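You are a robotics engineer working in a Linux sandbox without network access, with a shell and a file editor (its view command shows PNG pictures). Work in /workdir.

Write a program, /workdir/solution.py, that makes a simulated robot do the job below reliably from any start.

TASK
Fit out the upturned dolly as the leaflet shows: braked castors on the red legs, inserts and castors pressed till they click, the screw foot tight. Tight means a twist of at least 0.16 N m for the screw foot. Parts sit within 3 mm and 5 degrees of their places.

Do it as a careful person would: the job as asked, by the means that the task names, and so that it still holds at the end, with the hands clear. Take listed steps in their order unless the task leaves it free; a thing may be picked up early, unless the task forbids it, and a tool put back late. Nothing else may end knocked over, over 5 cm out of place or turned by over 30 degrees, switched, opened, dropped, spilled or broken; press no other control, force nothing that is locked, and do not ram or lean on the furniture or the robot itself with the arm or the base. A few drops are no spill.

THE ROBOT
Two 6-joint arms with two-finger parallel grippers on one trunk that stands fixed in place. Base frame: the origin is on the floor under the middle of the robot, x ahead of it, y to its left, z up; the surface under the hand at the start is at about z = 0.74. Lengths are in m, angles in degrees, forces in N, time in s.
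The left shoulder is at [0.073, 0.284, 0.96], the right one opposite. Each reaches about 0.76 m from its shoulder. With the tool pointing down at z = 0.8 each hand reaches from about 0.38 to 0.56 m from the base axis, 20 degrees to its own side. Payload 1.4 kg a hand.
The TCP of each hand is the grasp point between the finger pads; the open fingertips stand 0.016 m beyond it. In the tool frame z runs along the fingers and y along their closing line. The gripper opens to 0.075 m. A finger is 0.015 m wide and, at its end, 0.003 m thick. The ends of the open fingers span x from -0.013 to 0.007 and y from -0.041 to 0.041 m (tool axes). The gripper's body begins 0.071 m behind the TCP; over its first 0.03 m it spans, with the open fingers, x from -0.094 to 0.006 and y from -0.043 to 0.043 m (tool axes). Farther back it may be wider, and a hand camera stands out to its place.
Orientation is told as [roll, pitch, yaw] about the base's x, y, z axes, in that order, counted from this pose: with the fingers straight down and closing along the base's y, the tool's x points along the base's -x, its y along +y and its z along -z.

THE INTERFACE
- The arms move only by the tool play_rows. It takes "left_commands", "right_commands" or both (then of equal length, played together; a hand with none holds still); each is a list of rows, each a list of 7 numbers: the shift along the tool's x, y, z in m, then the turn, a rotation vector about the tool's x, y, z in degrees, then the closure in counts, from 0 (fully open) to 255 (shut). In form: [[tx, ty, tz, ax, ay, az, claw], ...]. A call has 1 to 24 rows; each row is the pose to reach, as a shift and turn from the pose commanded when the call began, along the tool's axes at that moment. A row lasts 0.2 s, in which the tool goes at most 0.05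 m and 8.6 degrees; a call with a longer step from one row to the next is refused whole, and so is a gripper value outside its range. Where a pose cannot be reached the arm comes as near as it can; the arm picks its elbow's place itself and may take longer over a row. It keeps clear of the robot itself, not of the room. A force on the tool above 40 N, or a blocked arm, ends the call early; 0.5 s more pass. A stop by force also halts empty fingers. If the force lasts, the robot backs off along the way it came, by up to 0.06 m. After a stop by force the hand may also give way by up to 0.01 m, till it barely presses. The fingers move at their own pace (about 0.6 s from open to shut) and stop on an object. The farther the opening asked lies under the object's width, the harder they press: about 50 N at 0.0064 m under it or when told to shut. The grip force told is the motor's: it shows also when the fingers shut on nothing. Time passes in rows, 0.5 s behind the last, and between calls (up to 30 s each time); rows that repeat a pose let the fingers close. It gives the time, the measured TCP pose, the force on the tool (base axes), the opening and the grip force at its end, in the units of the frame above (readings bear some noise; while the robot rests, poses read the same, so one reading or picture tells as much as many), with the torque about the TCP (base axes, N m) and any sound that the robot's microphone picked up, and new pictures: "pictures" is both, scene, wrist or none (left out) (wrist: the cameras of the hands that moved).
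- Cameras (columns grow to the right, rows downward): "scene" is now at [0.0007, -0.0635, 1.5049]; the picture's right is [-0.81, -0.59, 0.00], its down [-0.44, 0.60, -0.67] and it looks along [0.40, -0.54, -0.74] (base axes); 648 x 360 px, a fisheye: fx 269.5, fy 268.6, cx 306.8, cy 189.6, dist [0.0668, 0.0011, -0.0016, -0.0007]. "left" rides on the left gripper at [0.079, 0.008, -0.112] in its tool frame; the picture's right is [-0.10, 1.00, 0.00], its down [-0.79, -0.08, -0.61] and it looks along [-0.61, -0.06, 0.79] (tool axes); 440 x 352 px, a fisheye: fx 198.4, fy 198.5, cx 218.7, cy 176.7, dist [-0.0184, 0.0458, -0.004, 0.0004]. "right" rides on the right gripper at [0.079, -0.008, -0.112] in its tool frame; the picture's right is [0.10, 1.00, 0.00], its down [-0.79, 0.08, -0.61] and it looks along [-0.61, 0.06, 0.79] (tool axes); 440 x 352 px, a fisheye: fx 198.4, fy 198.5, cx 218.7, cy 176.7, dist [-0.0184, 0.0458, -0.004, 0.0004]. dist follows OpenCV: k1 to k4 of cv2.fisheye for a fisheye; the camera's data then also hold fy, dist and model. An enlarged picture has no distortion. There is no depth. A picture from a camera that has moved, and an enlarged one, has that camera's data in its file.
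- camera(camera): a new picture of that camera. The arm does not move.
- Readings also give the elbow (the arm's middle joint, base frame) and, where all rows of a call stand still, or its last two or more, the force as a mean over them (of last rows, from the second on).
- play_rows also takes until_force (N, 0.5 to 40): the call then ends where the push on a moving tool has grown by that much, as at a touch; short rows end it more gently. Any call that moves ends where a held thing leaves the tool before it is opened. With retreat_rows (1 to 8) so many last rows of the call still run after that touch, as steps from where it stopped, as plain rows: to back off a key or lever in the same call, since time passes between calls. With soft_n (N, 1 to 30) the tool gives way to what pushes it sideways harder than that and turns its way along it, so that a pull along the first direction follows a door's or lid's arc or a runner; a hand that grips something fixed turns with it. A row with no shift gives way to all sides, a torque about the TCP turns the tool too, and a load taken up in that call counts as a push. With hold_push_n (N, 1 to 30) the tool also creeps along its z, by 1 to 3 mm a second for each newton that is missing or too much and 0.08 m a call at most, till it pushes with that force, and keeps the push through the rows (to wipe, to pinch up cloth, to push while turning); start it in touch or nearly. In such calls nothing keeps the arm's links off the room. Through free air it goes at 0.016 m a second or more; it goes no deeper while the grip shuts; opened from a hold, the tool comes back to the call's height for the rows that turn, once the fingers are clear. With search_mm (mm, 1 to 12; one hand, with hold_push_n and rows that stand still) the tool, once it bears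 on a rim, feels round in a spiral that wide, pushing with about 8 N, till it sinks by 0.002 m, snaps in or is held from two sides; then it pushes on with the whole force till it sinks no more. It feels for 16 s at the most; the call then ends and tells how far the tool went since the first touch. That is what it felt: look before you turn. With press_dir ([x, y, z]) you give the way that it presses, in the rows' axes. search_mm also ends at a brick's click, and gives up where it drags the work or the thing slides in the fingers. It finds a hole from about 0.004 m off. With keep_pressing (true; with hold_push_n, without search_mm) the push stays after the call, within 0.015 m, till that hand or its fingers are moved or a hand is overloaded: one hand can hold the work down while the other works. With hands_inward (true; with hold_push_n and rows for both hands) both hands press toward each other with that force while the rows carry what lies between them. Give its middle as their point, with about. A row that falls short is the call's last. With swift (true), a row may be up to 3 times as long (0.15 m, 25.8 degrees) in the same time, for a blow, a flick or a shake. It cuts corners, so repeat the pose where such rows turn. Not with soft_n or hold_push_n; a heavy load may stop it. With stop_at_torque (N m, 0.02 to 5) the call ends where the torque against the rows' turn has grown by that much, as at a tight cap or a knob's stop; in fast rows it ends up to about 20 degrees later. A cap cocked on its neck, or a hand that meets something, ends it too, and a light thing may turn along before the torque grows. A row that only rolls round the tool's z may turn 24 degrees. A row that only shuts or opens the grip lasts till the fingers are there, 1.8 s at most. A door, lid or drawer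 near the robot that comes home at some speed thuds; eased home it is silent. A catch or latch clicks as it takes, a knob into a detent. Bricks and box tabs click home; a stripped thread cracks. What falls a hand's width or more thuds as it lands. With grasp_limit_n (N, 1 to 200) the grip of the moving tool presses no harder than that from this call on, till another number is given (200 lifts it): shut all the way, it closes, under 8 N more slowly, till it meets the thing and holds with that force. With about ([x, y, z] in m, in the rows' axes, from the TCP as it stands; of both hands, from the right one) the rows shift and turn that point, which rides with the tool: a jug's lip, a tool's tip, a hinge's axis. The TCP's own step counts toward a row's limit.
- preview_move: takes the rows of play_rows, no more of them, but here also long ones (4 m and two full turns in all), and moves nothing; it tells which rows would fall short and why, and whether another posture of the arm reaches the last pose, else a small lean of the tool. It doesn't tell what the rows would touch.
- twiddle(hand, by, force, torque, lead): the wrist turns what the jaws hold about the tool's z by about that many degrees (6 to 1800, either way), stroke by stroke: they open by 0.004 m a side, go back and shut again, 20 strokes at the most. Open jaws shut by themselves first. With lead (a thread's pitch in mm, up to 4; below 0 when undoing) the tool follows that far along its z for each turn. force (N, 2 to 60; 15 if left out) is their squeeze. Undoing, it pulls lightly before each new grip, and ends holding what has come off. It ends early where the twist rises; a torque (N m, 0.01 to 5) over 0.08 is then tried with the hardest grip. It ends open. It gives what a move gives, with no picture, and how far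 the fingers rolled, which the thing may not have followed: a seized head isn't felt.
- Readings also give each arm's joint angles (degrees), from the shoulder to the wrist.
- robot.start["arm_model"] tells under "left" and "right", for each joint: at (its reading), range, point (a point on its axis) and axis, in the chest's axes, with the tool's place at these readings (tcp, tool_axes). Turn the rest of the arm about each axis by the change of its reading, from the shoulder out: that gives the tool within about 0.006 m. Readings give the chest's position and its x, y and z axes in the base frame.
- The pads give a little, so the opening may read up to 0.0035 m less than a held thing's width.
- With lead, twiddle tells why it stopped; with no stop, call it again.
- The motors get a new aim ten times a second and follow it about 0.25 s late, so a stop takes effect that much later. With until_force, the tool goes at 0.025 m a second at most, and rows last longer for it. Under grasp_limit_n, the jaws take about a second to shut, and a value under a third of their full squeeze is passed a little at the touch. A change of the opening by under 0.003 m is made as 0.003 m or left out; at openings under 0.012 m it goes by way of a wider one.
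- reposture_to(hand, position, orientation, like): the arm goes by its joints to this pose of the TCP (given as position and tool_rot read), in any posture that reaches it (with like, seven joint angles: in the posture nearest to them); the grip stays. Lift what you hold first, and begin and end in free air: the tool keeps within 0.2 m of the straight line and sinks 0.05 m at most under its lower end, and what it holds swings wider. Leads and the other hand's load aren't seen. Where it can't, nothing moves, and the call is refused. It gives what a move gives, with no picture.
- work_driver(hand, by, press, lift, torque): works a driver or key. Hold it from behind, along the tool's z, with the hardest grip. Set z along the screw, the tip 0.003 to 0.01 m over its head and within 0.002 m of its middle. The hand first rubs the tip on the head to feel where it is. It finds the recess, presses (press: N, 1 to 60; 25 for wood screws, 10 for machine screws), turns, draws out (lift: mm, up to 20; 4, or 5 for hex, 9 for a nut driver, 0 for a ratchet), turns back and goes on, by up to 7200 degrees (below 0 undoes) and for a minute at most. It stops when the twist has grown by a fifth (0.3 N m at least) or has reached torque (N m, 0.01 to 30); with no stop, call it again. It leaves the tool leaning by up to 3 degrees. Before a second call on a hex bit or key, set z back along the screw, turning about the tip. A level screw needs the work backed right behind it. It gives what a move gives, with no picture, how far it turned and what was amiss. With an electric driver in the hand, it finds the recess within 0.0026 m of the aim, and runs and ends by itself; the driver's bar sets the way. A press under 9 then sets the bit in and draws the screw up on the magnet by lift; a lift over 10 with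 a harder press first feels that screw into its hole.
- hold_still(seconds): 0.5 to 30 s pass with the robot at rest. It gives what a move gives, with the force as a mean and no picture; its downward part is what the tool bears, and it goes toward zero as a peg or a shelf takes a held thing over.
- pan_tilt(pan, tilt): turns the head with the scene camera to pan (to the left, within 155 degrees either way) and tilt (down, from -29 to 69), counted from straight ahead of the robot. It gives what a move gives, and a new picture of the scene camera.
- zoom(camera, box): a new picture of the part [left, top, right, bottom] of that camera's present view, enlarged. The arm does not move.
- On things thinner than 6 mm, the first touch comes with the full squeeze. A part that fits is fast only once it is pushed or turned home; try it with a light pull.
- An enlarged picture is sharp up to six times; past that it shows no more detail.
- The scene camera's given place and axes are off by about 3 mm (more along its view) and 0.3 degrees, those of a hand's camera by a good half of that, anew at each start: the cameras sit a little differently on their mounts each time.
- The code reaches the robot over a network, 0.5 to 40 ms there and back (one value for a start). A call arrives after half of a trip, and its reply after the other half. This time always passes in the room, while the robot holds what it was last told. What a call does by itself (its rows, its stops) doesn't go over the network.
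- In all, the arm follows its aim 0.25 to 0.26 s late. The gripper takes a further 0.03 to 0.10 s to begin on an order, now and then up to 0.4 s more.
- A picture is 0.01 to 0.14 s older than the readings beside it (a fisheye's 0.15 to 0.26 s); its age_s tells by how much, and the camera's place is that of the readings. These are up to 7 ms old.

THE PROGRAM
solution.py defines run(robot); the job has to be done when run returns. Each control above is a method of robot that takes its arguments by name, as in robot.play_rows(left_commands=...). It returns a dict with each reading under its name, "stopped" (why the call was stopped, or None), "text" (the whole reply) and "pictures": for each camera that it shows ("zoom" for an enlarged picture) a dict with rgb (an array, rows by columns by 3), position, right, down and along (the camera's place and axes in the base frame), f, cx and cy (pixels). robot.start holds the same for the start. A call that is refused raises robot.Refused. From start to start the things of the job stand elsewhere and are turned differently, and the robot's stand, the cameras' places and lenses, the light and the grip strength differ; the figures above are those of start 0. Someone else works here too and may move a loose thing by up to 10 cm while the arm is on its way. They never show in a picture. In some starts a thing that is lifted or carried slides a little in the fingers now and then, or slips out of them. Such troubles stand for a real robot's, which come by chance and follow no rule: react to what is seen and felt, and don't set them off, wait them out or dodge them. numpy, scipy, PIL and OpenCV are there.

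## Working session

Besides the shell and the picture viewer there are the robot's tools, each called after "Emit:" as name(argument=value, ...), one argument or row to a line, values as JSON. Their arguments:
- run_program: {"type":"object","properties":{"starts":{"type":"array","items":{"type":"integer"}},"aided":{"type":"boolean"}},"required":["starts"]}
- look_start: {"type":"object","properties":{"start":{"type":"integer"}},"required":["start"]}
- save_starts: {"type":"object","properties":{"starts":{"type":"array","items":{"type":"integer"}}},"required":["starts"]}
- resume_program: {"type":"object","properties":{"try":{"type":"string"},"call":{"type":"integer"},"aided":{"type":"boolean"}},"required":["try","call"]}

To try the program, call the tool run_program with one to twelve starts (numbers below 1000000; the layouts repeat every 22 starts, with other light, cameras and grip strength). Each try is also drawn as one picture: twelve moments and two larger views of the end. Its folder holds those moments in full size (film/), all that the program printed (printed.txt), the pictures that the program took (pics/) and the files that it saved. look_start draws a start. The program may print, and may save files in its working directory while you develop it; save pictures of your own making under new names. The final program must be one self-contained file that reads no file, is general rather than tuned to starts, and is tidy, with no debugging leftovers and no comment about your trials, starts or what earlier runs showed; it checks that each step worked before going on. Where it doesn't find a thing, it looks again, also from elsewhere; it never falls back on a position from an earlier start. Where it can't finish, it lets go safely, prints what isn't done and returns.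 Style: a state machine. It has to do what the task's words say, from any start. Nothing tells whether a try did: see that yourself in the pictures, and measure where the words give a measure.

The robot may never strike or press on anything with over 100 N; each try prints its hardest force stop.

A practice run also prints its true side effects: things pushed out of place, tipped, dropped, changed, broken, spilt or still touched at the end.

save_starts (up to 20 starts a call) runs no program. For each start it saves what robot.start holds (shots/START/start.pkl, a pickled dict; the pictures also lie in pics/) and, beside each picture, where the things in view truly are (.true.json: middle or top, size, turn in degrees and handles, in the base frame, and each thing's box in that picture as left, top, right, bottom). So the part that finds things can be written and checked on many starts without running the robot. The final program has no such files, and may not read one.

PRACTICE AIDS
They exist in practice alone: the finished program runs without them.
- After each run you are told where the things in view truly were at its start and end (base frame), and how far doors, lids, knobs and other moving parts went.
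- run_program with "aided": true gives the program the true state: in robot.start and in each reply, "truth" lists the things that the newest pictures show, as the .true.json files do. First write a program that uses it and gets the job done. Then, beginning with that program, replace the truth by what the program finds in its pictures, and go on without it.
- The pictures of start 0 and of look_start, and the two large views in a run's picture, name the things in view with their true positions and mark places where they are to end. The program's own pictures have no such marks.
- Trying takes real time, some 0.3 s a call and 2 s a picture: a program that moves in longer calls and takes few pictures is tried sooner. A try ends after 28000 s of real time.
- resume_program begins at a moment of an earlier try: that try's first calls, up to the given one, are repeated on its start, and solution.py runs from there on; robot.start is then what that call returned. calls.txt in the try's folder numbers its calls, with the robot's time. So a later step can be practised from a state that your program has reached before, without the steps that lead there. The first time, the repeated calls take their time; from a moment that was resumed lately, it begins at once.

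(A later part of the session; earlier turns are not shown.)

```bash
cd /workdir; cat src/c_arm.py src/d_things.py
```

```text
# ---------------------------------------------------------------- the arm

LINKS = np.array([(0, 0, 0), (0.02, 0, 0), (0, 0, 0.264), (-0.06, 0, 0.245), (0, 0, 0.074), (0, 0, 0)])
TOOL = np.array([0.044, 0, 0.1663])
JOINT_AXES = (2, 1, 1, 1, 0, 2)
JOINT_LOW = np.array([-148.0, -88, 2, -88, -88, -118])
JOINT_HIGH = np.array([148.0, 118, 175, 82, 88, 118])
WRIST_LEAD = 39    # degrees by which the wrist can bend farther than the elbow
STRAIGHT = np.arctan2(-LINKS[3, 0], LINKS[3, 2]) / DEG           # the elbow's reading with the arm outstretched
MASSES = ((1, 1.4, (0, 0, 0.132)), (2, 1.0, (-0.03, 0, 0.122)), (3, 0.8, (0, 0, 0)), (5, 0.8, (0, 0, 0.066)))
SERVO_GIVE = 1 / (np.array([80.0, 80, 80, 10, 10, 10]) * DEG)    # degrees per N m
FRICTION = np.array([0.2, 0.5, 0.5, 0.38, 0.25, 0.3])            # degrees that a joint trails its aim
TREMOR = FRICTION * (1, 1, -1, 1, 1, 1)
FLIPPED = np.diag([-1.0, 1, -1])
OPENING = 0.075


def link_poses(q):
    """Poses of the six links and the tool in the arm's own frame, for one set of joint angles or many."""
    q = np.asarray(q, float) * DEG
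    T, poses = np.eye(4), []
    for k, axis in enumerate(JOINT_AXES):
        joint = np.broadcast_to(pose(LINKS[k]), q.shape[:-1] + (4, 4)).copy()
        a, b = (axis + 1) % 3, (axis + 2) % 3
        joint[..., a, a] = joint[..., b, b] = np.cos(q[..., k])
        joint[..., b, a] = np.sin(q[..., k])
        joint[..., a, b] = -joint[..., b, a]
        T = T @ joint
        poses.append(T)
    return poses + [T @ pose(TOOL)]


def joint_angles(T):
    """Joint angles for tool poses in the arm's own frame; NaN where the arm is too short."""
    axes = T[..., :3, :3]
    wrist = T[..., :3, 3] - axes @ TOOL
    out = unit(wrist * (1, 1, 0))
    pitch = np.arctan2(dot(axes[..., 2], out), axes[..., 2, 2]) % (2 * np.pi)
    reach = dot(wrist, out) - LINKS[1, 0] - LINKS[4, 2] * np.sin(pitch)
    rise = wrist[..., 2] - LINKS[4, 2] * np.cos(pitch)
    upper, fore = np.linalg.norm(LINKS[2:4], axis=1)
    cosine = (reach ** 2 + rise ** 2 - upper ** 2 - fore ** 2) / (2 * upper * fore)
    bend = np.arccos(np.where(np.abs(cosine) <= 1, cosine, np.nan))
    shoulder = np.arctan2(reach, rise) - np.arctan2(fore * np.sin(bend), upper + fore * np.cos(bend))
    elbow = bend + STRAIGHT * DEG
    ahead = out * np.cos(pitch)[..., None] - Z * np.sin(pitch)[..., None]
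    return np.stack([np.arctan2(out[..., 1], out[..., 0]), shoulder, elbow, pitch - shoulder - elbow,
                     -np.arcsin(np.clip(dot(axes[..., 2], np.cross(Z, out)), -1, 1)),
                     -np.arctan2(dot(axes[..., 1], ahead), dot(axes[..., 0], ahead))], -1) / DEG


def joint_room(q):
    """Degrees left to the nearest joint limit, negative beyond; 2.5 mm of spare reach count as a degree."""
    spare = 129 * (1 - np.cos((q[..., 2] - STRAIGHT) * DEG))
    room = np.min([np.minimum(q - JOINT_LOW, JOINT_HIGH - q).min(-1), (spare - 4) / 2.5,
                   (WRIST_LEAD + q[..., 2] - q[..., 3]) / 2], axis=0)
    return np.nan_to_num(room, nan=-90.0)


def joint_torques(poses, point, force, last=5):
    """Torques that a force at a point on link number last puts on the joints."""
    return np.stack([dot(poses[k][..., :3, axis], np.cross(point - poses[k][..., :3, 3], force)) * (k <= last)
                     for k, axis in enumerate(JOINT_AXES)], -1)


def weight_torques(q):
    poses = link_poses(q)
    return sum(joint_torques(poses, (poses[k] @ (*centre, 1))[..., :3], -9.81 * mass * Z, k)
               for k, mass, centre in MASSES)


def shaken(q):
    """Aims that swing round q less and less, which leaves no joint stuck to one side by its friction."""
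    return [q + swing * TREMOR for swing in (1.4, -1.2, 1.0, -0.8, 0.6, 0.0)]


class Arm:
    """One arm as its motors know it: readings, and the aim that the rows are counted from."""

    def __init__(self, robot, side):
        self.robot, self.side, self.claw, self.clicked = robot, side, 0.0, False
        self.chest = pose(robot.start["chest position"], squared(np.array(robot.start["chest axes"]).T))
        self.base = self.chest @ shift(0.06, 0.3 if side == "left" else -0.3)
        self.note(robot.start)
        self.aim = self.q
        self.mount = inverse(self.reading) @ camera_pose(robot.start["pictures"][side])

    def note(self, reply):
        self.reply = reply
        axes = Rotation.from_euler("xyz", reply[self.side + "_tool_rot"], degrees=True).as_matrix() @ FLIPPED
        self.reading = pose(reply[self.side + "_position"], axes)
        self.q = joint_angles(inverse(self.base) @ self.reading)
        self.width = reply[self.side + "_width"]
        self.twist = reply[self.side + "_ft_torque"][2]
        self.force = np.array(reply[self.side + "_ft_force"])
        lines = reply.get("text", "").splitlines()
        self.clicked |= any(line.startswith("heard") and ("snap" in line or "click" in line) for line in lines)
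        self.hindrance = reply.get("stopped") or next((line for line in lines if "out of reach" in line), None)
        return reply

    def anchor(self):
        """Aims the arm at where it stands, after a call that has shifted its aim by an unknown amount."""
        self.aim = self.q
        position, orientation, like = (list(self.reply[f"{self.side}_{name}"])
                                       for name in ("position", "tool_rot", "joint angles"))
        self.note(self.robot.reposture_to(hand=self.side, position=position, orientation=orientation, like=like))

    def play(self, aims, **options):
        """Plays one row for each set of joint angles, with more rows between those that lie too far apart."""
        path = [self.aim]
        for q in aims:
            distance, angle = apart(*link_poses([path[-1], q])[-1])
            path += list(np.linspace(path[-1], q, int(max(distance / 0.046, angle / 8.2)) + 2)[1:])
        for k in range(1, len(path), 21):
            part = path[k:k + 21]
            steps = [to_step(T) for T in inverse(link_poses(self.aim)[-1]) @ link_poses(part)[-1]]
            rows = [[*map(float, s[:3]), *map(float, s[3:] / DEG), self.claw] for s in steps]
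            if k + 21 < len(path):
                reply = self.robot.play_rows(**{self.side + "_commands": rows}, **{**options, "pictures": "none"})
            else:
                reply = self.robot.play_rows(**{self.side + "_commands": rows}, **options)
            self.aim = part[-1]
            self.note(reply)
            if self.hindrance:
                break


class Calibration:
    """Where the hand and its camera truly are, and the dolly: a Kalman filter fed with views of the dolly.

    The state holds the joints' zero errors and their sag under load, the errors of the arm's base and of the
    camera's mount, and the dolly's place and heading."""

    SPREAD = np.r_[0.7, 0.6, 0.6, 2.5, 2.0, 2.5, 0.02, 0.05, 0.1, 0.4, 0.4, 0.4,
                   np.array([12, 8, 5]) * MM, np.array([0.2, 0.3, 0.05]) * DEG,
                   np.full(3, 0.6 * MM), np.full(3, 0.2 * DEG), 5 * MM, 5 * MM, 0.4]

    def __init__(self, arm):
        self.arm = arm
        self.state = np.r_[np.zeros(6), 0.05, 0.04, 0.1, 0.8, 1.2, 0.8, np.zeros(15)]
        self.doubt = np.diag(self.SPREAD ** 2)

    def put_dolly(self, T, mm, degrees):
        """Allows for the dolly having been moved to about that pose."""
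        self.state[-3:] = T[0, 3], T[1, 3], heading(T)
        self.doubt[-3:, -3:] += np.diag([mm * MM, mm * MM, degrees]) ** 2

    def base(self, state=None):
        return self.arm.base @ to_pose((self.state if state is None else state)[12:18])

    def links(self, q, state=None):
        state = self.state if state is None else state
        return [self.base(state) @ T for T in link_poses(q + state[:6] + state[6:12] * weight_torques(q))]

    def tool(self, q=None, state=None):
        return self.links(self.arm.q if q is None else q, state)[-1]

    def mount(self, state=None):
        return self.arm.mount @ to_pose((self.state if state is None else state)[18:24])

    def camera(self, q=None, state=None):
        return self.tool(q, state) @ self.mount(state)

    def dolly(self, state=None):
        x, y, angle = (self.state if state is None else state)[-3:]
        return shift(x, y, TABLE) @ turn(Z, angle)

    def joints(self, T):
        """The readings at which the tool truly has these poses."""
        true = q = joint_angles(inverse(self.base()) @ T)
        for _ in range(2):
            q = true - self.state[:6] - self.state[6:12] * weight_torques(q)
        return q

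    def _slopes(self, q, state):
        """How a view's pose of the dolly changes with the state, and the scatter that the state leaves open."""
        nudges = np.diag(self.SPREAD * 1e-3)
        back = inverse(self.dolly(state)) @ self.camera(q, state)
        slopes = np.column_stack([to_step(back @ inverse(self.camera(q, state + n)) @ self.dolly(state + n))
                                  for n in nudges]) / nudges.diagonal()
        lever = adjoint(back @ inverse(self.mount()))
        return slopes, lever @ np.linalg.inv(belief(0.4, 0.12)) @ lever.T

    def dolly_belief(self, q):
        slopes, scatter = self._slopes(q, self.state)
        return np.linalg.inv(slopes @ self.doubt @ slopes.T + scatter)

    def surprise(self, q, seen, information):
        """How far a view's pose of the dolly lies off the expected one, in squared standard deviations."""
        miss = to_step(inverse(self.dolly()) @ self.camera(q) @ seen)
        spread = np.linalg.inv(self.dolly_belief(q)) + np.linalg.inv(information / 4 + belief(50, 20))
        return miss @ np.linalg.solve(spread, miss)

    def learn(self, q, seen, information):
        """Takes in the dolly's pose as the camera saw it at the readings q."""
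        state = self.state
        for _ in range(3):
            slopes, scatter = self._slopes(q, state)
            scatter = scatter + np.linalg.inv(information / 4 + belief(50, 20))
            gain = self.doubt @ slopes.T @ np.linalg.inv(slopes @ self.doubt @ slopes.T + scatter)
            miss = to_step(inverse(self.dolly(state)) @ self.camera(q, state) @ seen)
            state = self.state + gain @ (miss + slopes @ (state - self.state))
        self.state, self.doubt = state, self.doubt - gain @ slopes @ self.doubt


# ---------------------------------------------------------------- the things of the job (sizes in mm)
# A part's origin is where it bears on its seat, and it goes in along its -z.

I = np.eye(4)
RAIL_END, RAIL_Y, LEG_X, LEG_TOP, BOSS_TOP, TUBE = 160, 90, 122, 65, 55, 12.5
RACK_TOP, RACK_SLOTS = 30, (-124, -62, 0, 62, 124)
UPWARD = np.array([0.02 * Z, 0.04 * Z])


def at(x=0.0, y=0.0, z=0.0):
    return shift(x * MM, y * MM, z * MM)


def sections(*rows):
    """Sections of a body from rows of (z, half width, corner radius), or of (z, radius) where it is round."""
    return [tuple(np.array(v) * MM for v in (row[0], row[1], row[-1])) for row in rows]


def box(x, y, z, T=I):
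    """A box for the collision checks, from its extents: its pose and half sizes."""
    low, high = np.array([x, y, z], float).T
    return T @ at(*(low + high) / 2), (high - low) / 2 * MM


def dolly_shape():
    shape, tube = Shape(3 * MM, gloss=0.55), (TUBE, 3.6)
    for sy in (-1, 1):
        shape.body(at(0, sy * RAIL_Y, TUBE) @ turn(Y, 90), sections((-RAIL_END, *tube), (RAIL_END, *tube)), "blue",
                   ends=(False, False))
        for sx in (-1, 1):
            end = at(sx * RAIL_END, sy * RAIL_Y, TUBE) @ turn(Y, 90 * sx)
            shape.mouth(end, 10.5 * MM, 0.8 * MM, "light", "light")
            points, normals, tangents = section(TUBE * MM, 3.5 * MM, shape.spacing)
            shape.edge(end, points, tangents, normals, Z, 0, None, "blue")
            top = normals @ end[2, :3] > 0.9
            shape.edge(end, points[top], tangents[top], normals[top], Z, 0, "blue")
            leg = at(sx * LEG_X, sy * RAIL_Y)
            shape.body(leg, sections((2 * TUBE, TUBE, 2.3), (LEG_TOP, TUBE, 2.3)), "red" if sx > 0 else "blue",
                       ends=(False, True))
            shape.mouth(leg @ at(z=LEG_TOP), 10.5 * MM, 0.8 * MM, "light", "light")
    for x in (-75, 0, 75):
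        shape.body(at(x, 0, TUBE) @ turn(X, 90), sections((-74.5, *tube), (74.5, *tube)), "blue", ends=(False, False))
    shape.body(I, sections((2 * TUBE, 10.5), (BOSS_TOP, 10.5)), "light", ends=(False, True))
    return shape.mouth(at(z=BOSS_TOP), 5 * MM, 5 * MM, "light", "light")


def buffer_shape():
    shape = Shape(1 * MM)
    shape.body(I, sections((-14, 8.6, 2), (-10, 10.4, 2), (0, 10.4, 2)), "black", ends=(True, False))
    return shape.body(I, sections((0, 12.45, 1.5), (13.5, 12.45, 1.5), (16, 9.85, 1.5)), "black")


def foot_shape():
    shape = Shape(1.5 * MM)
    shape.body(I, sections((-20, 4), (-18, 5), (0, 5)), "steel", ends=(True, False))
    shape.body(I, sections((0, 8.2), (6, 8.2)), "steel")
    shape.body(I, sections((6, 5), (54, 5)), "steel", ends=(False, False))
    shape.solids.append(Solid(prism(sections((54.3, 19.2), (65.7, 19.2)))))
    angle = np.arange(96)[:, None] * np.pi / 48
    lobes = (20 + 0.75 * np.cos(8 * angle)) * (X * np.cos(angle) + Y * np.sin(angle)) * MM
    tangents = unit(np.roll(lobes, -1, 0) - np.roll(lobes, 1, 0))
    shape.edge(at(z=66), lobes, tangents, Z, np.cross(tangents, Z), 0, "black", "light")
    shape.edge(at(z=54), lobes, tangents, np.cross(tangents, Z), -Z, 0, "black")
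    return shape


def ring_shape():
    shape = Shape(1.5 * MM)
    shape.body(I, sections((0, 25), (3, 28), (13, 28), (16, 25)), "yellow", creases={2: "light"},
               hole=sections((-1, 13.85, 1), (17, 13.85, 1)))
    for face in (at(z=14.4), at(z=1.6) @ turn(X, 180)):
        shape.mouth(face, 13.15 * MM, 2.2 * MM, "yellow", "light", flare=1)
    return shape


def insert_shape():
    shape = Shape(1 * MM)
    shape.body(I, sections((-21, 9.1, 1), (-19, 10.3, 1), (0, 10.3, 1)), "white", ends=(True, False))
    shape.body(I, sections((0, 12.5, 1.9), (10, 12.5, 1.9), (11, 11.5, 1.9)), "white",
               hole=sections((-1, 6.5), (13, 6.5)))
    return shape.mouth(at(z=9.3), 5.7 * MM, 5.7 * MM, "light", "light", flare=1)


def castor_shape(braked):
    shape = Shape(1.5 * MM)
    shape.body(I, sections((-22, 4), (-20, 5), (0, 5)), "steel", ends=(True, False))
    shape.body(I, sections((0, 18), (10, 18), (12, 16)), "steel", creases={1: "steel", 2: "steel"})
    wheel = at(14.3, 0, 42) @ turn(X, 90)
    shape.body(wheel, sections((-9, 22), (-6, 25), (6, 25), (9, 22)), "grey")
    fork = np.array([(-16, 11), (17, 11), (23.8, 42), (19.3, 49.2), (9.3, 49.2), (4.8, 42)]) * MM
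    for side, y in ((0, 13), (180, -11.3)):
        shape.body(wheel @ turn(X, side), sections((8, 15.2), (9.3, 15.2)), "light", ends=(False, True),
                   creases={1: "light"})
        shape.plate(at(y=y) @ turn(X, 90), fork, 1.7 * MM, "steel")
    if braked:
        shape.body(at(45.5, 0, 17) @ turn(Y, 77), sections((-28, (2, 10.5), 1), (0, (2, 10.5), 1)), "red",
                   ends=(False, True))
    return shape


def finger_shape():
    """The outlines of the wide open fingers, in the tool's frame."""
    shape = Shape(1.5 * MM)
    outer = np.array([(7, 41.05, 14), (7, 43.15, 2), (7, 45.25, -10), (7, 53.55, -30)])
    inner = np.array([(6, 36.95, 15), (-8, 38.15, 15), (-20, 38.45, 2), (-34, 39.65, -12), (-50, 40.95, -28)])
    tip = np.array([(7, 38, 16.6), (7, 40.5, 16.6)])
    for side in (-1, 1):
        for line, faces in ((outer, (X, side * Y)), (inner, (-side * Y, unit(Z - X / 2))), (tip, (X, Z))):
            points = line * (1, side, 1) * MM
                shape.line(I, a, b, *faces, 0, "black")
    return shape


def pinch(T, tilt):
    """The tool's pose with its pads on T's z axis, leaning by tilt, and its lowest corner at T's level."""
    leaning = turn(Y, -tilt) @ pose(axes=FLIPPED) @ at(z=-12)
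    corners = carry(leaning, np.array([(7, 0, 16), (-8, 0, 16)]) * MM)
    return T @ shift(z=-corners[:, 2].min()) @ leaning


def upright_grips(level, yaws, tilts, width, T=I):
    """Grips as (pose of the tool in the part's frame, width between the pads)."""
    return [(T @ pinch(at(z=level) @ turn(Z, yaw), tilt), width) for yaw in yaws for tilt in tilts]


def edge_grips(behind, width):
    """Grips on a lying buffer with the fingers' straight edge so far behind its shoulder."""
    grips = []
    for side, tilt in itertools.product(SQUARE, (-20, -10, 0, 10, 20, 30, 40)):
        grip = pinch(at(z=-9 + max(tilt, 0) / 4), tilt)
        (x0, _, z0), (x1, _, z1) = carry(grip, np.array([(7, 0, 16), (7, 0, -20)]) * MM)
        edge = min(x0, np.interp(TUBE * MM, (z0, z1), (x0, x1)))
        grips.append((turn(Z, side) @ turn(Y, -90) @ shift(behind * MM - edge) @ grip, width))
    return grips


def turning_grips():
    """Grips on a lying buffer from every side, by which it can be laid down anew."""
    return [grip for side in SQUARE for x, yaws, width in ((6, (0,), 25), (8, (180,), 25), (1, (90, 270), 30))
            for grip in upright_grips(-8, yaws, (0, 15, 30, 40, 47), width, turn(Z, side) @ turn(Y, -90) @ at(x))]


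class Kind:
    """A sort of thing: its looks, its bulk, and for a part how it lies, is held and goes in.

    Pokes are like grips, with the fingertips behind the part to push it home."""

    def __init__(self, name, shape, colour, boxes, rests=(I,), turns=(0,), grips=(), pokes=(), depth=0, squeeze=200,
                 nudge=10, soft=False, clicks=False, likeness=0.7, solidity=0.0):
        self.name, self.shape, self.colour, self.boxes, self.rests = name, shape, colour, boxes, rests
        self.turns = np.array([turn(Z, angle) for angle in turns])
        self.grips, self.widths = np.array([g[0] for g in grips]), np.array([g[1] for g in grips]) * MM
        self.pokes, self.poke_widths = np.array([g[0] for g in pokes]), np.array([g[1] for g in pokes]) * MM
        self.depth, self.squeeze, self.soft, self.clicks, self.likeness = depth * MM, squeeze, soft, clicks, likeness
        self.nudge, self.solidity = nudge, solidity
        grid = np.array(list(itertools.product((-1, 0, 1), repeat=3)))
        self.points = np.vstack([carry(T, half * grid) for T, half in boxes])
        self.middle = (self.points.min(0) + self.points.max(0)) / 2
        self.radius = np.linalg.norm(self.points - self.middle, axis=1).max()

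    def balls(self, T=I):
        return np.pad(carry(T, self.points), ((0, 0), (0, 1)))


def castor_kind(name, braked):
    boxes = [box((-5, 5), (-5, 5), (-22, 0)), box((-18, 18), (-18, 18), (0, 12)), box((-13, 24), (-15, 15), (12, 49)),
             box((-10, 39), (-9, 9), (32, 52)), box((-3, 31), (-9, 9), (20, 66))]
    return Kind(name, castor_shape(braked), "grey", boxes + [box((18, 46), (-11, 11), (9, 19))] * braked, rests=[],
                grips=upright_grips(31, (90, 270), (-15, 0, 15, 30, 45), 50, at(14.3)),
                pokes=upright_grips(66.5, (0, 180), (0,), 4, at(14.3)), depth=22, clicks=True, likeness=0.58)


SQUARE = (0, 90, 180, 270)
WIDE = (-TUBE, TUBE)
DOLLY = Kind("dolly", dolly_shape(), "blue",
             [box((-RAIL_END, RAIL_END), WIDE, (0, 25), at(y=y)) for y in (-RAIL_Y, RAIL_Y)]
             + [box(WIDE, (-RAIL_Y, RAIL_Y), (0, 25), at(x)) for x in (-75, 0, 75)]
             + [box(WIDE, WIDE, (0, LEG_TOP), at(x, y)) for x in (-LEG_X, LEG_X) for y in (-RAIL_Y, RAIL_Y)]
             + [box((-11, 11), (-11, 11), (0, BOSS_TOP))],
             grips=[g for x in (-75, 75) for g in upright_grips(7, (90, 270), (0,), 25, at(x))], likeness=0.55)
RACK = Kind("rack", Shape(4 * MM).body(I, sections((0, (33, 153), 0.5), (RACK_TOP, (33, 153), 0.5)), "wood"), "wood",
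            [box((-33, 33), (-153, 153), (0, RACK_TOP))], turns=(0, 180), likeness=0.33)
LEAFLET = Kind("leaflet", Shape(8 * MM).plate(turn(Y, -60), np.array([(0, -210), (297, -210), (297, 210), (0, 210)]) * MM,
                                              0.5 * MM, "paper"), "white",
               [box((0, 297), (-210, 210), (-30, 2), turn(Y, -60))], likeness=0.55)
BUFFER = Kind("end buffer", buffer_shape(), "black", [box(WIDE, WIDE, (0, 16)), box((-10, 10), (-10, 10), (-14, 0))],
              rests=[at(z=TUBE) @ turn(Y, 90), at(z=16) @ turn(Y, 180), at(z=14)], turns=SQUARE,
              grips=edge_grips(2.5, 25) + turning_grips(), pokes=edge_grips(16, 13), depth=14, squeeze=20, nudge=4.5,
              soft=True, solidity=0.75)
FOOT = Kind("screw foot", foot_shape(), "black",
            [box((-5, 5), (-5, 5), (-20, 0)), box((-8, 8), (-8, 8), (0, 54)), box((-19, 19), (-19, 19), (54, 66))],
            rests=[], turns=range(0, 360, 45), grips=upright_grips(50, range(0, 360, 45), (0,), 42), depth=20,
            squeeze=20, likeness=0.58)
RING = Kind("bumper ring", ring_shape(), "yellow",
            [box((-26, 26), (-11, 11), (0, 16), turn(Z, angle)) for angle in (0, 45, 90, 135)], turns=SQUARE,
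            grips=upright_grips(3, range(0, 360, 15), (0, 15, 30, 40), 56),
            pokes=upright_grips(16, SQUARE, (0,), 36), depth=40, squeeze=16, nudge=7, soft=True, solidity=0.6)
INSERT = Kind("leg insert", insert_shape(), "white", [box(WIDE, WIDE, (0, 11)), box((-10, 10), (-10, 10), (-21, 0))],
              rests=[at(z=21), at(z=12.4) @ turn(Y, 83.5), at(z=11) @ turn(Y, 180)], turns=SQUARE,
              grips=upright_grips(4.5, SQUARE, (-15, 0, 15, 30, 45), 25)
              + upright_grips(-9, SQUARE, (45,), 25, turn(X, 180)),
              pokes=upright_grips(11, SQUARE, (0,), 15), depth=21, clicks=True, solidity=0.25)
PLAIN, BRAKED = castor_kind("plain castor", False), castor_kind("braked castor", True)
PARTS = (FOOT, PLAIN, BRAKED, RING, INSERT, BUFFER)
FINGERS = finger_shape()


class Thing:
    """A thing on the table; a part that has been fitted has a seat. It is sure once the hand's camera has seen it."""

    def __init__(self, kind, T):
        self.kind, self.T, self.seat, self.sure = kind, T, None, False
        self.propped, self.way = False, UPWARD    # whether it lies otherwise than on the table, and how it comes free

    def middle(self):
        return carry(self.T, self.kind.middle)

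    def solids(self):
        return [solid.moved(self.T, 1.5 * MM) for solid in self.kind.shape.solids]


class Seat:
    """A place on the dolly that takes a part."""

    def __init__(self, kind, T, where):
        self.kind, self.T, self.where = kind, T, where
        self.part, self.fast, self.done = None, False, False    # fast: the part has clicked or is tight


def leaflet_steps():
    """The seats in the dolly's frame (red legs toward +x), step by step as the leaflet shows them."""
    corners = [(sx, sy, f"{'red' if sx > 0 else 'blue'} corner {k + 1}") for sx in (-1, 1)
               for k, sy in enumerate((-1, 1))]

    def on_legs(kind, z, ends=(-1, 1)):
        return [Seat(kind, at(sx * LEG_X, sy * RAIL_Y, z), where) for sx, sy, where in corners if sx in ends]

    def in_rails(end):
        return [Seat(BUFFER, at(sx * RAIL_END, sy * RAIL_Y, TUBE) @ turn(Y, 90 * sx), where)
                for sx, sy, where in corners if sx == end]

    return [in_rails(1), in_rails(-1), [Seat(FOOT, at(z=BOSS_TOP), "middle boss")], on_legs(RING, 2 * TUBE),
            on_legs(INSERT, LEG_TOP), on_legs(PLAIN, LEG_TOP + 11, (-1,)), on_legs(BRAKED, LEG_TOP + 11, (1,))]
```

```bash
cd /workdir; cat src/e_space.py src/f_find.py
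```

```text
# ---------------------------------------------------------------- room for the hand

FINGER_SECTIONS = np.array([(16, -8, 3), (-12, -34, 8), (-30, -52, 16), (-52, -94, 25), (-74, -94, 29)], float)
HAND_BALLS = np.array([(x, y, z, 2) for x in np.linspace(-92, 5, 6) for y in np.linspace(-46, 46, 5) for z in (-62, -96)]
                      + [(-44, 0, z, 34) for z in (-120, -160, -200, -240)]
                      + [(79, -8, -112, 26), (40, -4, -120, 22)]) * MM
TRUNK = Kind("trunk", None, None,
             [box((-200, 163), (-440, 440), (-300, -100)), box((-10, 128), (-360, -240), (-100, 90))])


@functools.lru_cache(None)
def hand_balls(opening):
    """Centres and radii of balls that cover the hand, in the tool's frame."""
    points = []
    for z in (16, 9, 0, -10, -20, -31, -42, -52, -63, -74):
        back, thickness = (np.interp(-z, -FINGER_SECTIONS[:, 0], FINGER_SECTIONS[:, k]) for k in (1, 2))
        splay = (16 - z) * 0.06
        points += [(x, side * (opening / MM / 2 + y), z, 0) for x in np.linspace(back, 7, int(-back / 14) + 3)
                   for side in (-1, 1) for y in (splay, thickness)]
    return np.r_[np.array(points) * MM, HAND_BALLS]


def hand_solids(T, opening):
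    """What the hand hides from a camera."""
    parts = [[(x, side * (opening / MM / 2 + y), z) for z, back, thickness in rows for x in (back, 7)
              for y in (0, thickness)] for side in (-1, 1) for rows in (FINGER_SECTIONS[:2], FINGER_SECTIONS[1:])]
    parts += [list(itertools.product((-94, 7), (-48, 48), (-98, -60))),
              list(itertools.product((-75, -13), (-31, 31), (-220, -90)))]
    return [Solid(np.array(corners) * MM, grow=1.2 * MM).moved(T) for corners in parts]


class Space:
    """The boxes that the hand has to keep clear of."""

    def __init__(self, things, table=True):
        boxes = [(thing.T @ T, half) for thing in things for T, half in thing.kind.boxes]
        self.boxes = [(inverse(T).astype(np.float32), half.astype(np.float32)) for T, half in boxes]
        self.middles = np.array([T[:3, 3] for T, _ in boxes]).reshape(-1, 3)
        self.extents = np.array([np.abs(T[:3, :3]) @ half for T, half in boxes]).reshape(-1, 3)
        self.floor = TABLE if table else 0.0

    def clearance(self, poses, balls, most=0.02):
        """For each pose, the least distance from the boxes and the table of balls that ride with it."""
        points = (balls[:, :3] @ np.swapaxes(poses[:, :3, :3], 1, 2) + poses[:, None, :3, 3]).astype(np.float32)
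        low, high = (points - balls[:, 3:]).min(1)[:, None], (points + balls[:, 3:]).max(1)[:, None]
        least = np.minimum(low[:, 0, 2] - self.floor, most)
        close = (np.abs((low + high) / 2 - self.middles) - (high - low) / 2 - self.extents).max(-1) < most
        for k in np.flatnonzero(close.any(0)):
            (back, half), near = self.boxes[k], close[:, k]
            beyond = np.abs(carry(back, points[near])) - half
            outside = np.maximum(beyond, 0)
            distance = np.sqrt(dot(outside, outside)) + np.minimum(beyond.max(-1), 0) - balls[:, 3]
            least[near] = np.minimum(least[near], distance.min(1))
        return least


class Bench:
    """What is known to stand on the table, and the seats on the dolly."""

    def __init__(self, chest):
        self.trunk, self.dolly, self.things = Thing(TRUNK, chest), None, []
        self.steps = leaflet_steps()

    def seats(self):
        return [seat for step in self.steps for seat in step]

    def of(self, kind):
        return [thing for thing in self.things if thing.kind is kind]

    def loose(self, *kinds):
        return [thing for thing in self.things if thing.kind in (kinds or PARTS) and thing.seat is None]

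    def forget(self, things):
        gone = list(things)
        self.things = [thing for thing in self.things if thing not in gone]

    def work(self):
        """The dolly with the parts that it has so far."""
        return [self.dolly] + [thing for thing in self.things if thing.seat is not None]

    def move_dolly(self, T):
        change = T @ inverse(self.dolly.T)
        for thing in self.work():
            thing.T = T if thing is self.dolly else change @ thing.T

    def solids(self, *but):
        return [solid for thing in self.things if thing not in but for solid in thing.solids()]

    def space(self, *but, table=True):
        return Space([thing for thing in self.things + [self.trunk] if thing not in but], table)


# ---------------------------------------------------------------- finding things

CELL = 0.003
GROUND = np.stack(np.meshgrid(np.arange(0.12, 0.85, CELL), np.arange(-0.95, 0.25, CELL), TABLE), -1)[:, :, 0]

# Tests on the logarithms of red, green and blue, taken against the table's.
COLOURS = {"blue": lambda r, g, b: b - r > 0.75,
           "yellow": lambda r, g, b: (g - b > 0.55) & (g > -0.5),
           "black": lambda r, g, b: (r < -0.75) & (g < -0.55) & (b - r < 0.75),
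           "white": lambda r, g, b: (b > 0.3) & (g > 0.1),
           "grey": lambda r, g, b: (b - r > 0.28) & (b - r < 0.75) & (g > -0.7) & (g < 0.2),
           "wood": lambda r, g, b: (r - b > 0.12) & (g < -0.15) & (r - g < 0.5)}


def hidden(view, points, blockers, depth=1.2):
    """Which points have a blocker before them, or behind them within so many times their distance."""
    eye = view.camera[:3, 3]
    return np.any([solid.first_hit(eye, points - eye) < depth for solid in blockers] + [np.zeros(len(points))], axis=0)


def table_tone(view, blockers):
    """The logarithms of the table's colour in a view, or None if too little of it shows."""
    bare = GROUND[::3, ::3].reshape(-1, 3)
    bare = bare[view.shows(view.pixels(bare)) & (np.abs(bare[:, :2] - (0.4, -0.38)) < (0.2, 0.45)).all(1)]
    bare = bare[~hidden(view, bare, blockers)]
    return np.median(np.log(view.sample(view.pixels(bare)[None], 1.0)[0] + 6), axis=0) if len(bare) > 30 else None


def coloured(kind, view, pixels, tone):
    return COLOURS[kind.colour](*np.moveaxis(np.log(view.sample(pixels, 1.0) + 6) - tone, -1, 0)) & view.shows(pixels)


def convincing(kind, fit, view, tone):
    """Whether a fit has found most of a part's whole outline, with the part's colour inside it."""
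    _, pixels, normals, _ = kind.shape.outline(fit.T, view, [])
    filled = coloured(kind, view, (pixels - 3 * normals)[None], tone).mean()
    return fit.found > max(0.66 * len(pixels), 75) and filled >= kind.solidity


def colour_spots(kind, view, height, blockers, tone, depth):
    """Places at that height where a patch of the kind's colour and size lies in plain sight, the likeliest first."""
    points = GROUND + Z * (height - TABLE)
    mask = coloured(kind, view, view.pixels(points), tone)
    mask[mask] = ~hidden(view, points[mask], blockers, depth)
    size = 0.45 * kind.radius / CELL
    inner, outer = (cv2.GaussianBlur(mask.astype(np.float32), (0, 0), size * k, borderType=cv2.BORDER_CONSTANT)
                    for k in (1, 2))
    worth = inner - outer
    peaks = (worth == maximum_filter(worth, int(3 * size))) & (worth > 0.04)
    return points[peaks][np.argsort(-worth[peaks])]


def lying_belief(T, across, height, tilt, spin):
    """Information on the pose T of a thing that lies on the table, in the thing's own axes."""
    axes = np.kron(np.eye(2), T[:3, :3])
    return axes.T @ belief((across, across, height), (tilt, tilt, spin)) @ axes


def poses_about(kind, rest, place):
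    """The ways a thing of that kind can lie in one of its rests with its middle over a place."""
    period, middle = 360 // len(kind.turns) if abs(rest[2, 2]) > 0.99 else 360, carry(rest, kind.middle)
    return [shift(place[0], place[1], TABLE) @ turn(Z, yaw) @ shift(-middle[0], -middle[1]) @ rest
            for yaw in range(0, period, 15 if kind.radius < 0.1 else 6)]


def propped_poses(kind, view, place):
    """Poses of a part that leans on something or lies on top of it, with its middle in line with a place."""
    poses = []
    for tilt, above in ((0, 0.027), (15, 0.02), (25, 0), (48, 0)):
        for yaw, spin in itertools.product(range(0, 360, 30) if tilt else (0,), range(0, 90 if kind is RING else 360, 30)):
            T = turn(Z, yaw) @ turn(Y, tilt) @ turn(Z, spin) @ kind.rests[0]
            middle = carry(T, kind.middle)
            height = TABLE + above + middle[2] - carry(T, kind.points)[:, 2].min()
            poses.append(pose(view.at_height(view.pixels(place), height) - middle) @ T)
    return poses


def spun(thing):
    """A thing's pose, turned about the upright through its middle in all the ways that look different."""
    period = 360 // len(thing.kind.turns) if abs(thing.T[2, 2]) > 0.9 else 360
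    return [pose(thing.middle()) @ turn(Z, yaw) @ pose(-thing.middle()) @ thing.T for yaw in range(0, period, 15)]


def levelled(view, T, height):
    """The pose moved along the line of sight to a known height."""
    return pose(view.at_height(view.pixels(T[:3, 3]), height), T[:3, :3])


def nearest_turn(kind, T, like):
    return min(T @ kind.turns, key=lambda other: apart(other, like)[1])


def locate(kind, guesses, view, blockers, reach, propped=False):
    """The best fit of a thing within reach mm of one of the guessed poses; None if nothing like it is there."""
    slack = kind.radius / MM * (7 if kind.radius < 0.1 else 3) * DEG
    slid = []
    for T in guesses:
        score, swung = slide_to_match(kind.shape, T, view, blockers, reach, slack / 2)
        before, after = carry(T, kind.middle), carry(swung, kind.middle)
        slid.append((score, pose(view.at_height(view.pixels(after), before[2]) - before) @ T))
    slid.sort(key=lambda entry: -entry[0])
    reaches = [r for r in (16, 10, 6, 4) if r < 2 * slack] + [3, 2, 1.2, 0.8]
    height, tilt = (12, 10) if propped else (0.8 * slack, 0.1 * slack)
    fits = [fit_shape(kind.shape, T, [view], lying_belief(T, reach, height, tilt, 15), reaches, blockers)
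            for score, T in slid[:12 if propped else 4] if score > max(0.25, 0.8 * slid[0][0])]
    return max((fit for fit in fits if fit.good(0.33)), key=Fit.worth, default=None)


def recognise(kind, view, place, blockers, tone, upset):
    """The thing of that kind at a spot of its colour, or None; one that is upset may lie in any way."""
    reach, finds = min(0.55 * kind.radius / MM, 70), []
    for rest in [*kind.rests, None] if upset else kind.rests[:1]:
        guesses = propped_poses(kind, view, place) if rest is None else poses_about(kind, rest, place)
        fit = locate(kind, guesses, view, blockers, reach, rest is None)
        if fit and fit.good(kind.likeness) and (kind not in PARTS or convincing(kind, fit, view, tone)):
            thing = Thing(kind, fit.T if rest is None else levelled(view, fit.T, TABLE + rest[2, 3]))
            thing.propped = rest is None
            finds.append((fit.share - 0.08 * thing.propped, thing))
    return max(finds, key=lambda find: find[0])[1] if finds else None


def search(kind, view, blockers, count, upset=False):
    """Up to count things of a kind that lie on the table and are not among the blockers."""
    found, tone = [], table_tone(view, blockers)
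    if tone is None:
        return found
    height = TABLE + carry(kind.rests[0], kind.middle)[2]
    for place in colour_spots(kind, view, height, blockers, tone, 0.8 if upset else 1.2)[:count + 5]:
        others = [solid for thing in found for solid in thing.solids()]
        if len(found) < count and not hidden(view, place[None], others)[0]:
            thing = recognise(kind, view, place, list(blockers) + others, tone, upset)
            found += [thing] if thing else []
    return found


def search_rack(rack, view, blockers):
    """The castors and the foot that stand in the rack's holes."""
    found = []
    for y in RACK_SLOTS:
        slot = rack.T @ at(0, y, RACK_TOP)
        if any(solid.distance(carry(slot, Z * 0.02)) < 0.01 for solid in blockers):
            continue
        fits = [(locate(kind, [slot @ turn(Z, yaw) for yaw in yaws], view, blockers, 8), kind)
                for kind, yaws in ((PLAIN, range(0, 360, 15)), (FOOT, (0, 15, 30)))]
        fits = [(fit.share, fit.T, kind) for fit, kind in fits if fit and fit.good(kind.likeness)]
        if fits:
            _, T, kind = max(fits, key=lambda entry: entry[0])
            kind = castor_sort(T, view, blockers) if kind is PLAIN else kind
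            if kind is not None:
                found.append(Thing(kind, levelled(view, T, slot[2, 3] + (2 * MM if kind is FOOT else 0))))
    return found


def castor_sort(T, view, blockers):
    """Braked or plain, by the red pedal; None if the pedal's place does not show."""
    points = carry(T, np.array(list(itertools.product((28, 32, 36, 40, 44), (-9, -6, -3, 0, 3, 6, 9), (16,)))) * MM)
    points = points[~hidden(view, points, list(blockers) + Thing(PLAIN, T).solids(), 1.0)]
    if len(points) < 4:
        return None
    red, green, _ = np.log(view.sample(view.pixels(points)[None], 0.6)[0] + 6).T
    return BRAKED if np.mean(red - green > 0.6) > 0.25 else PLAIN
```

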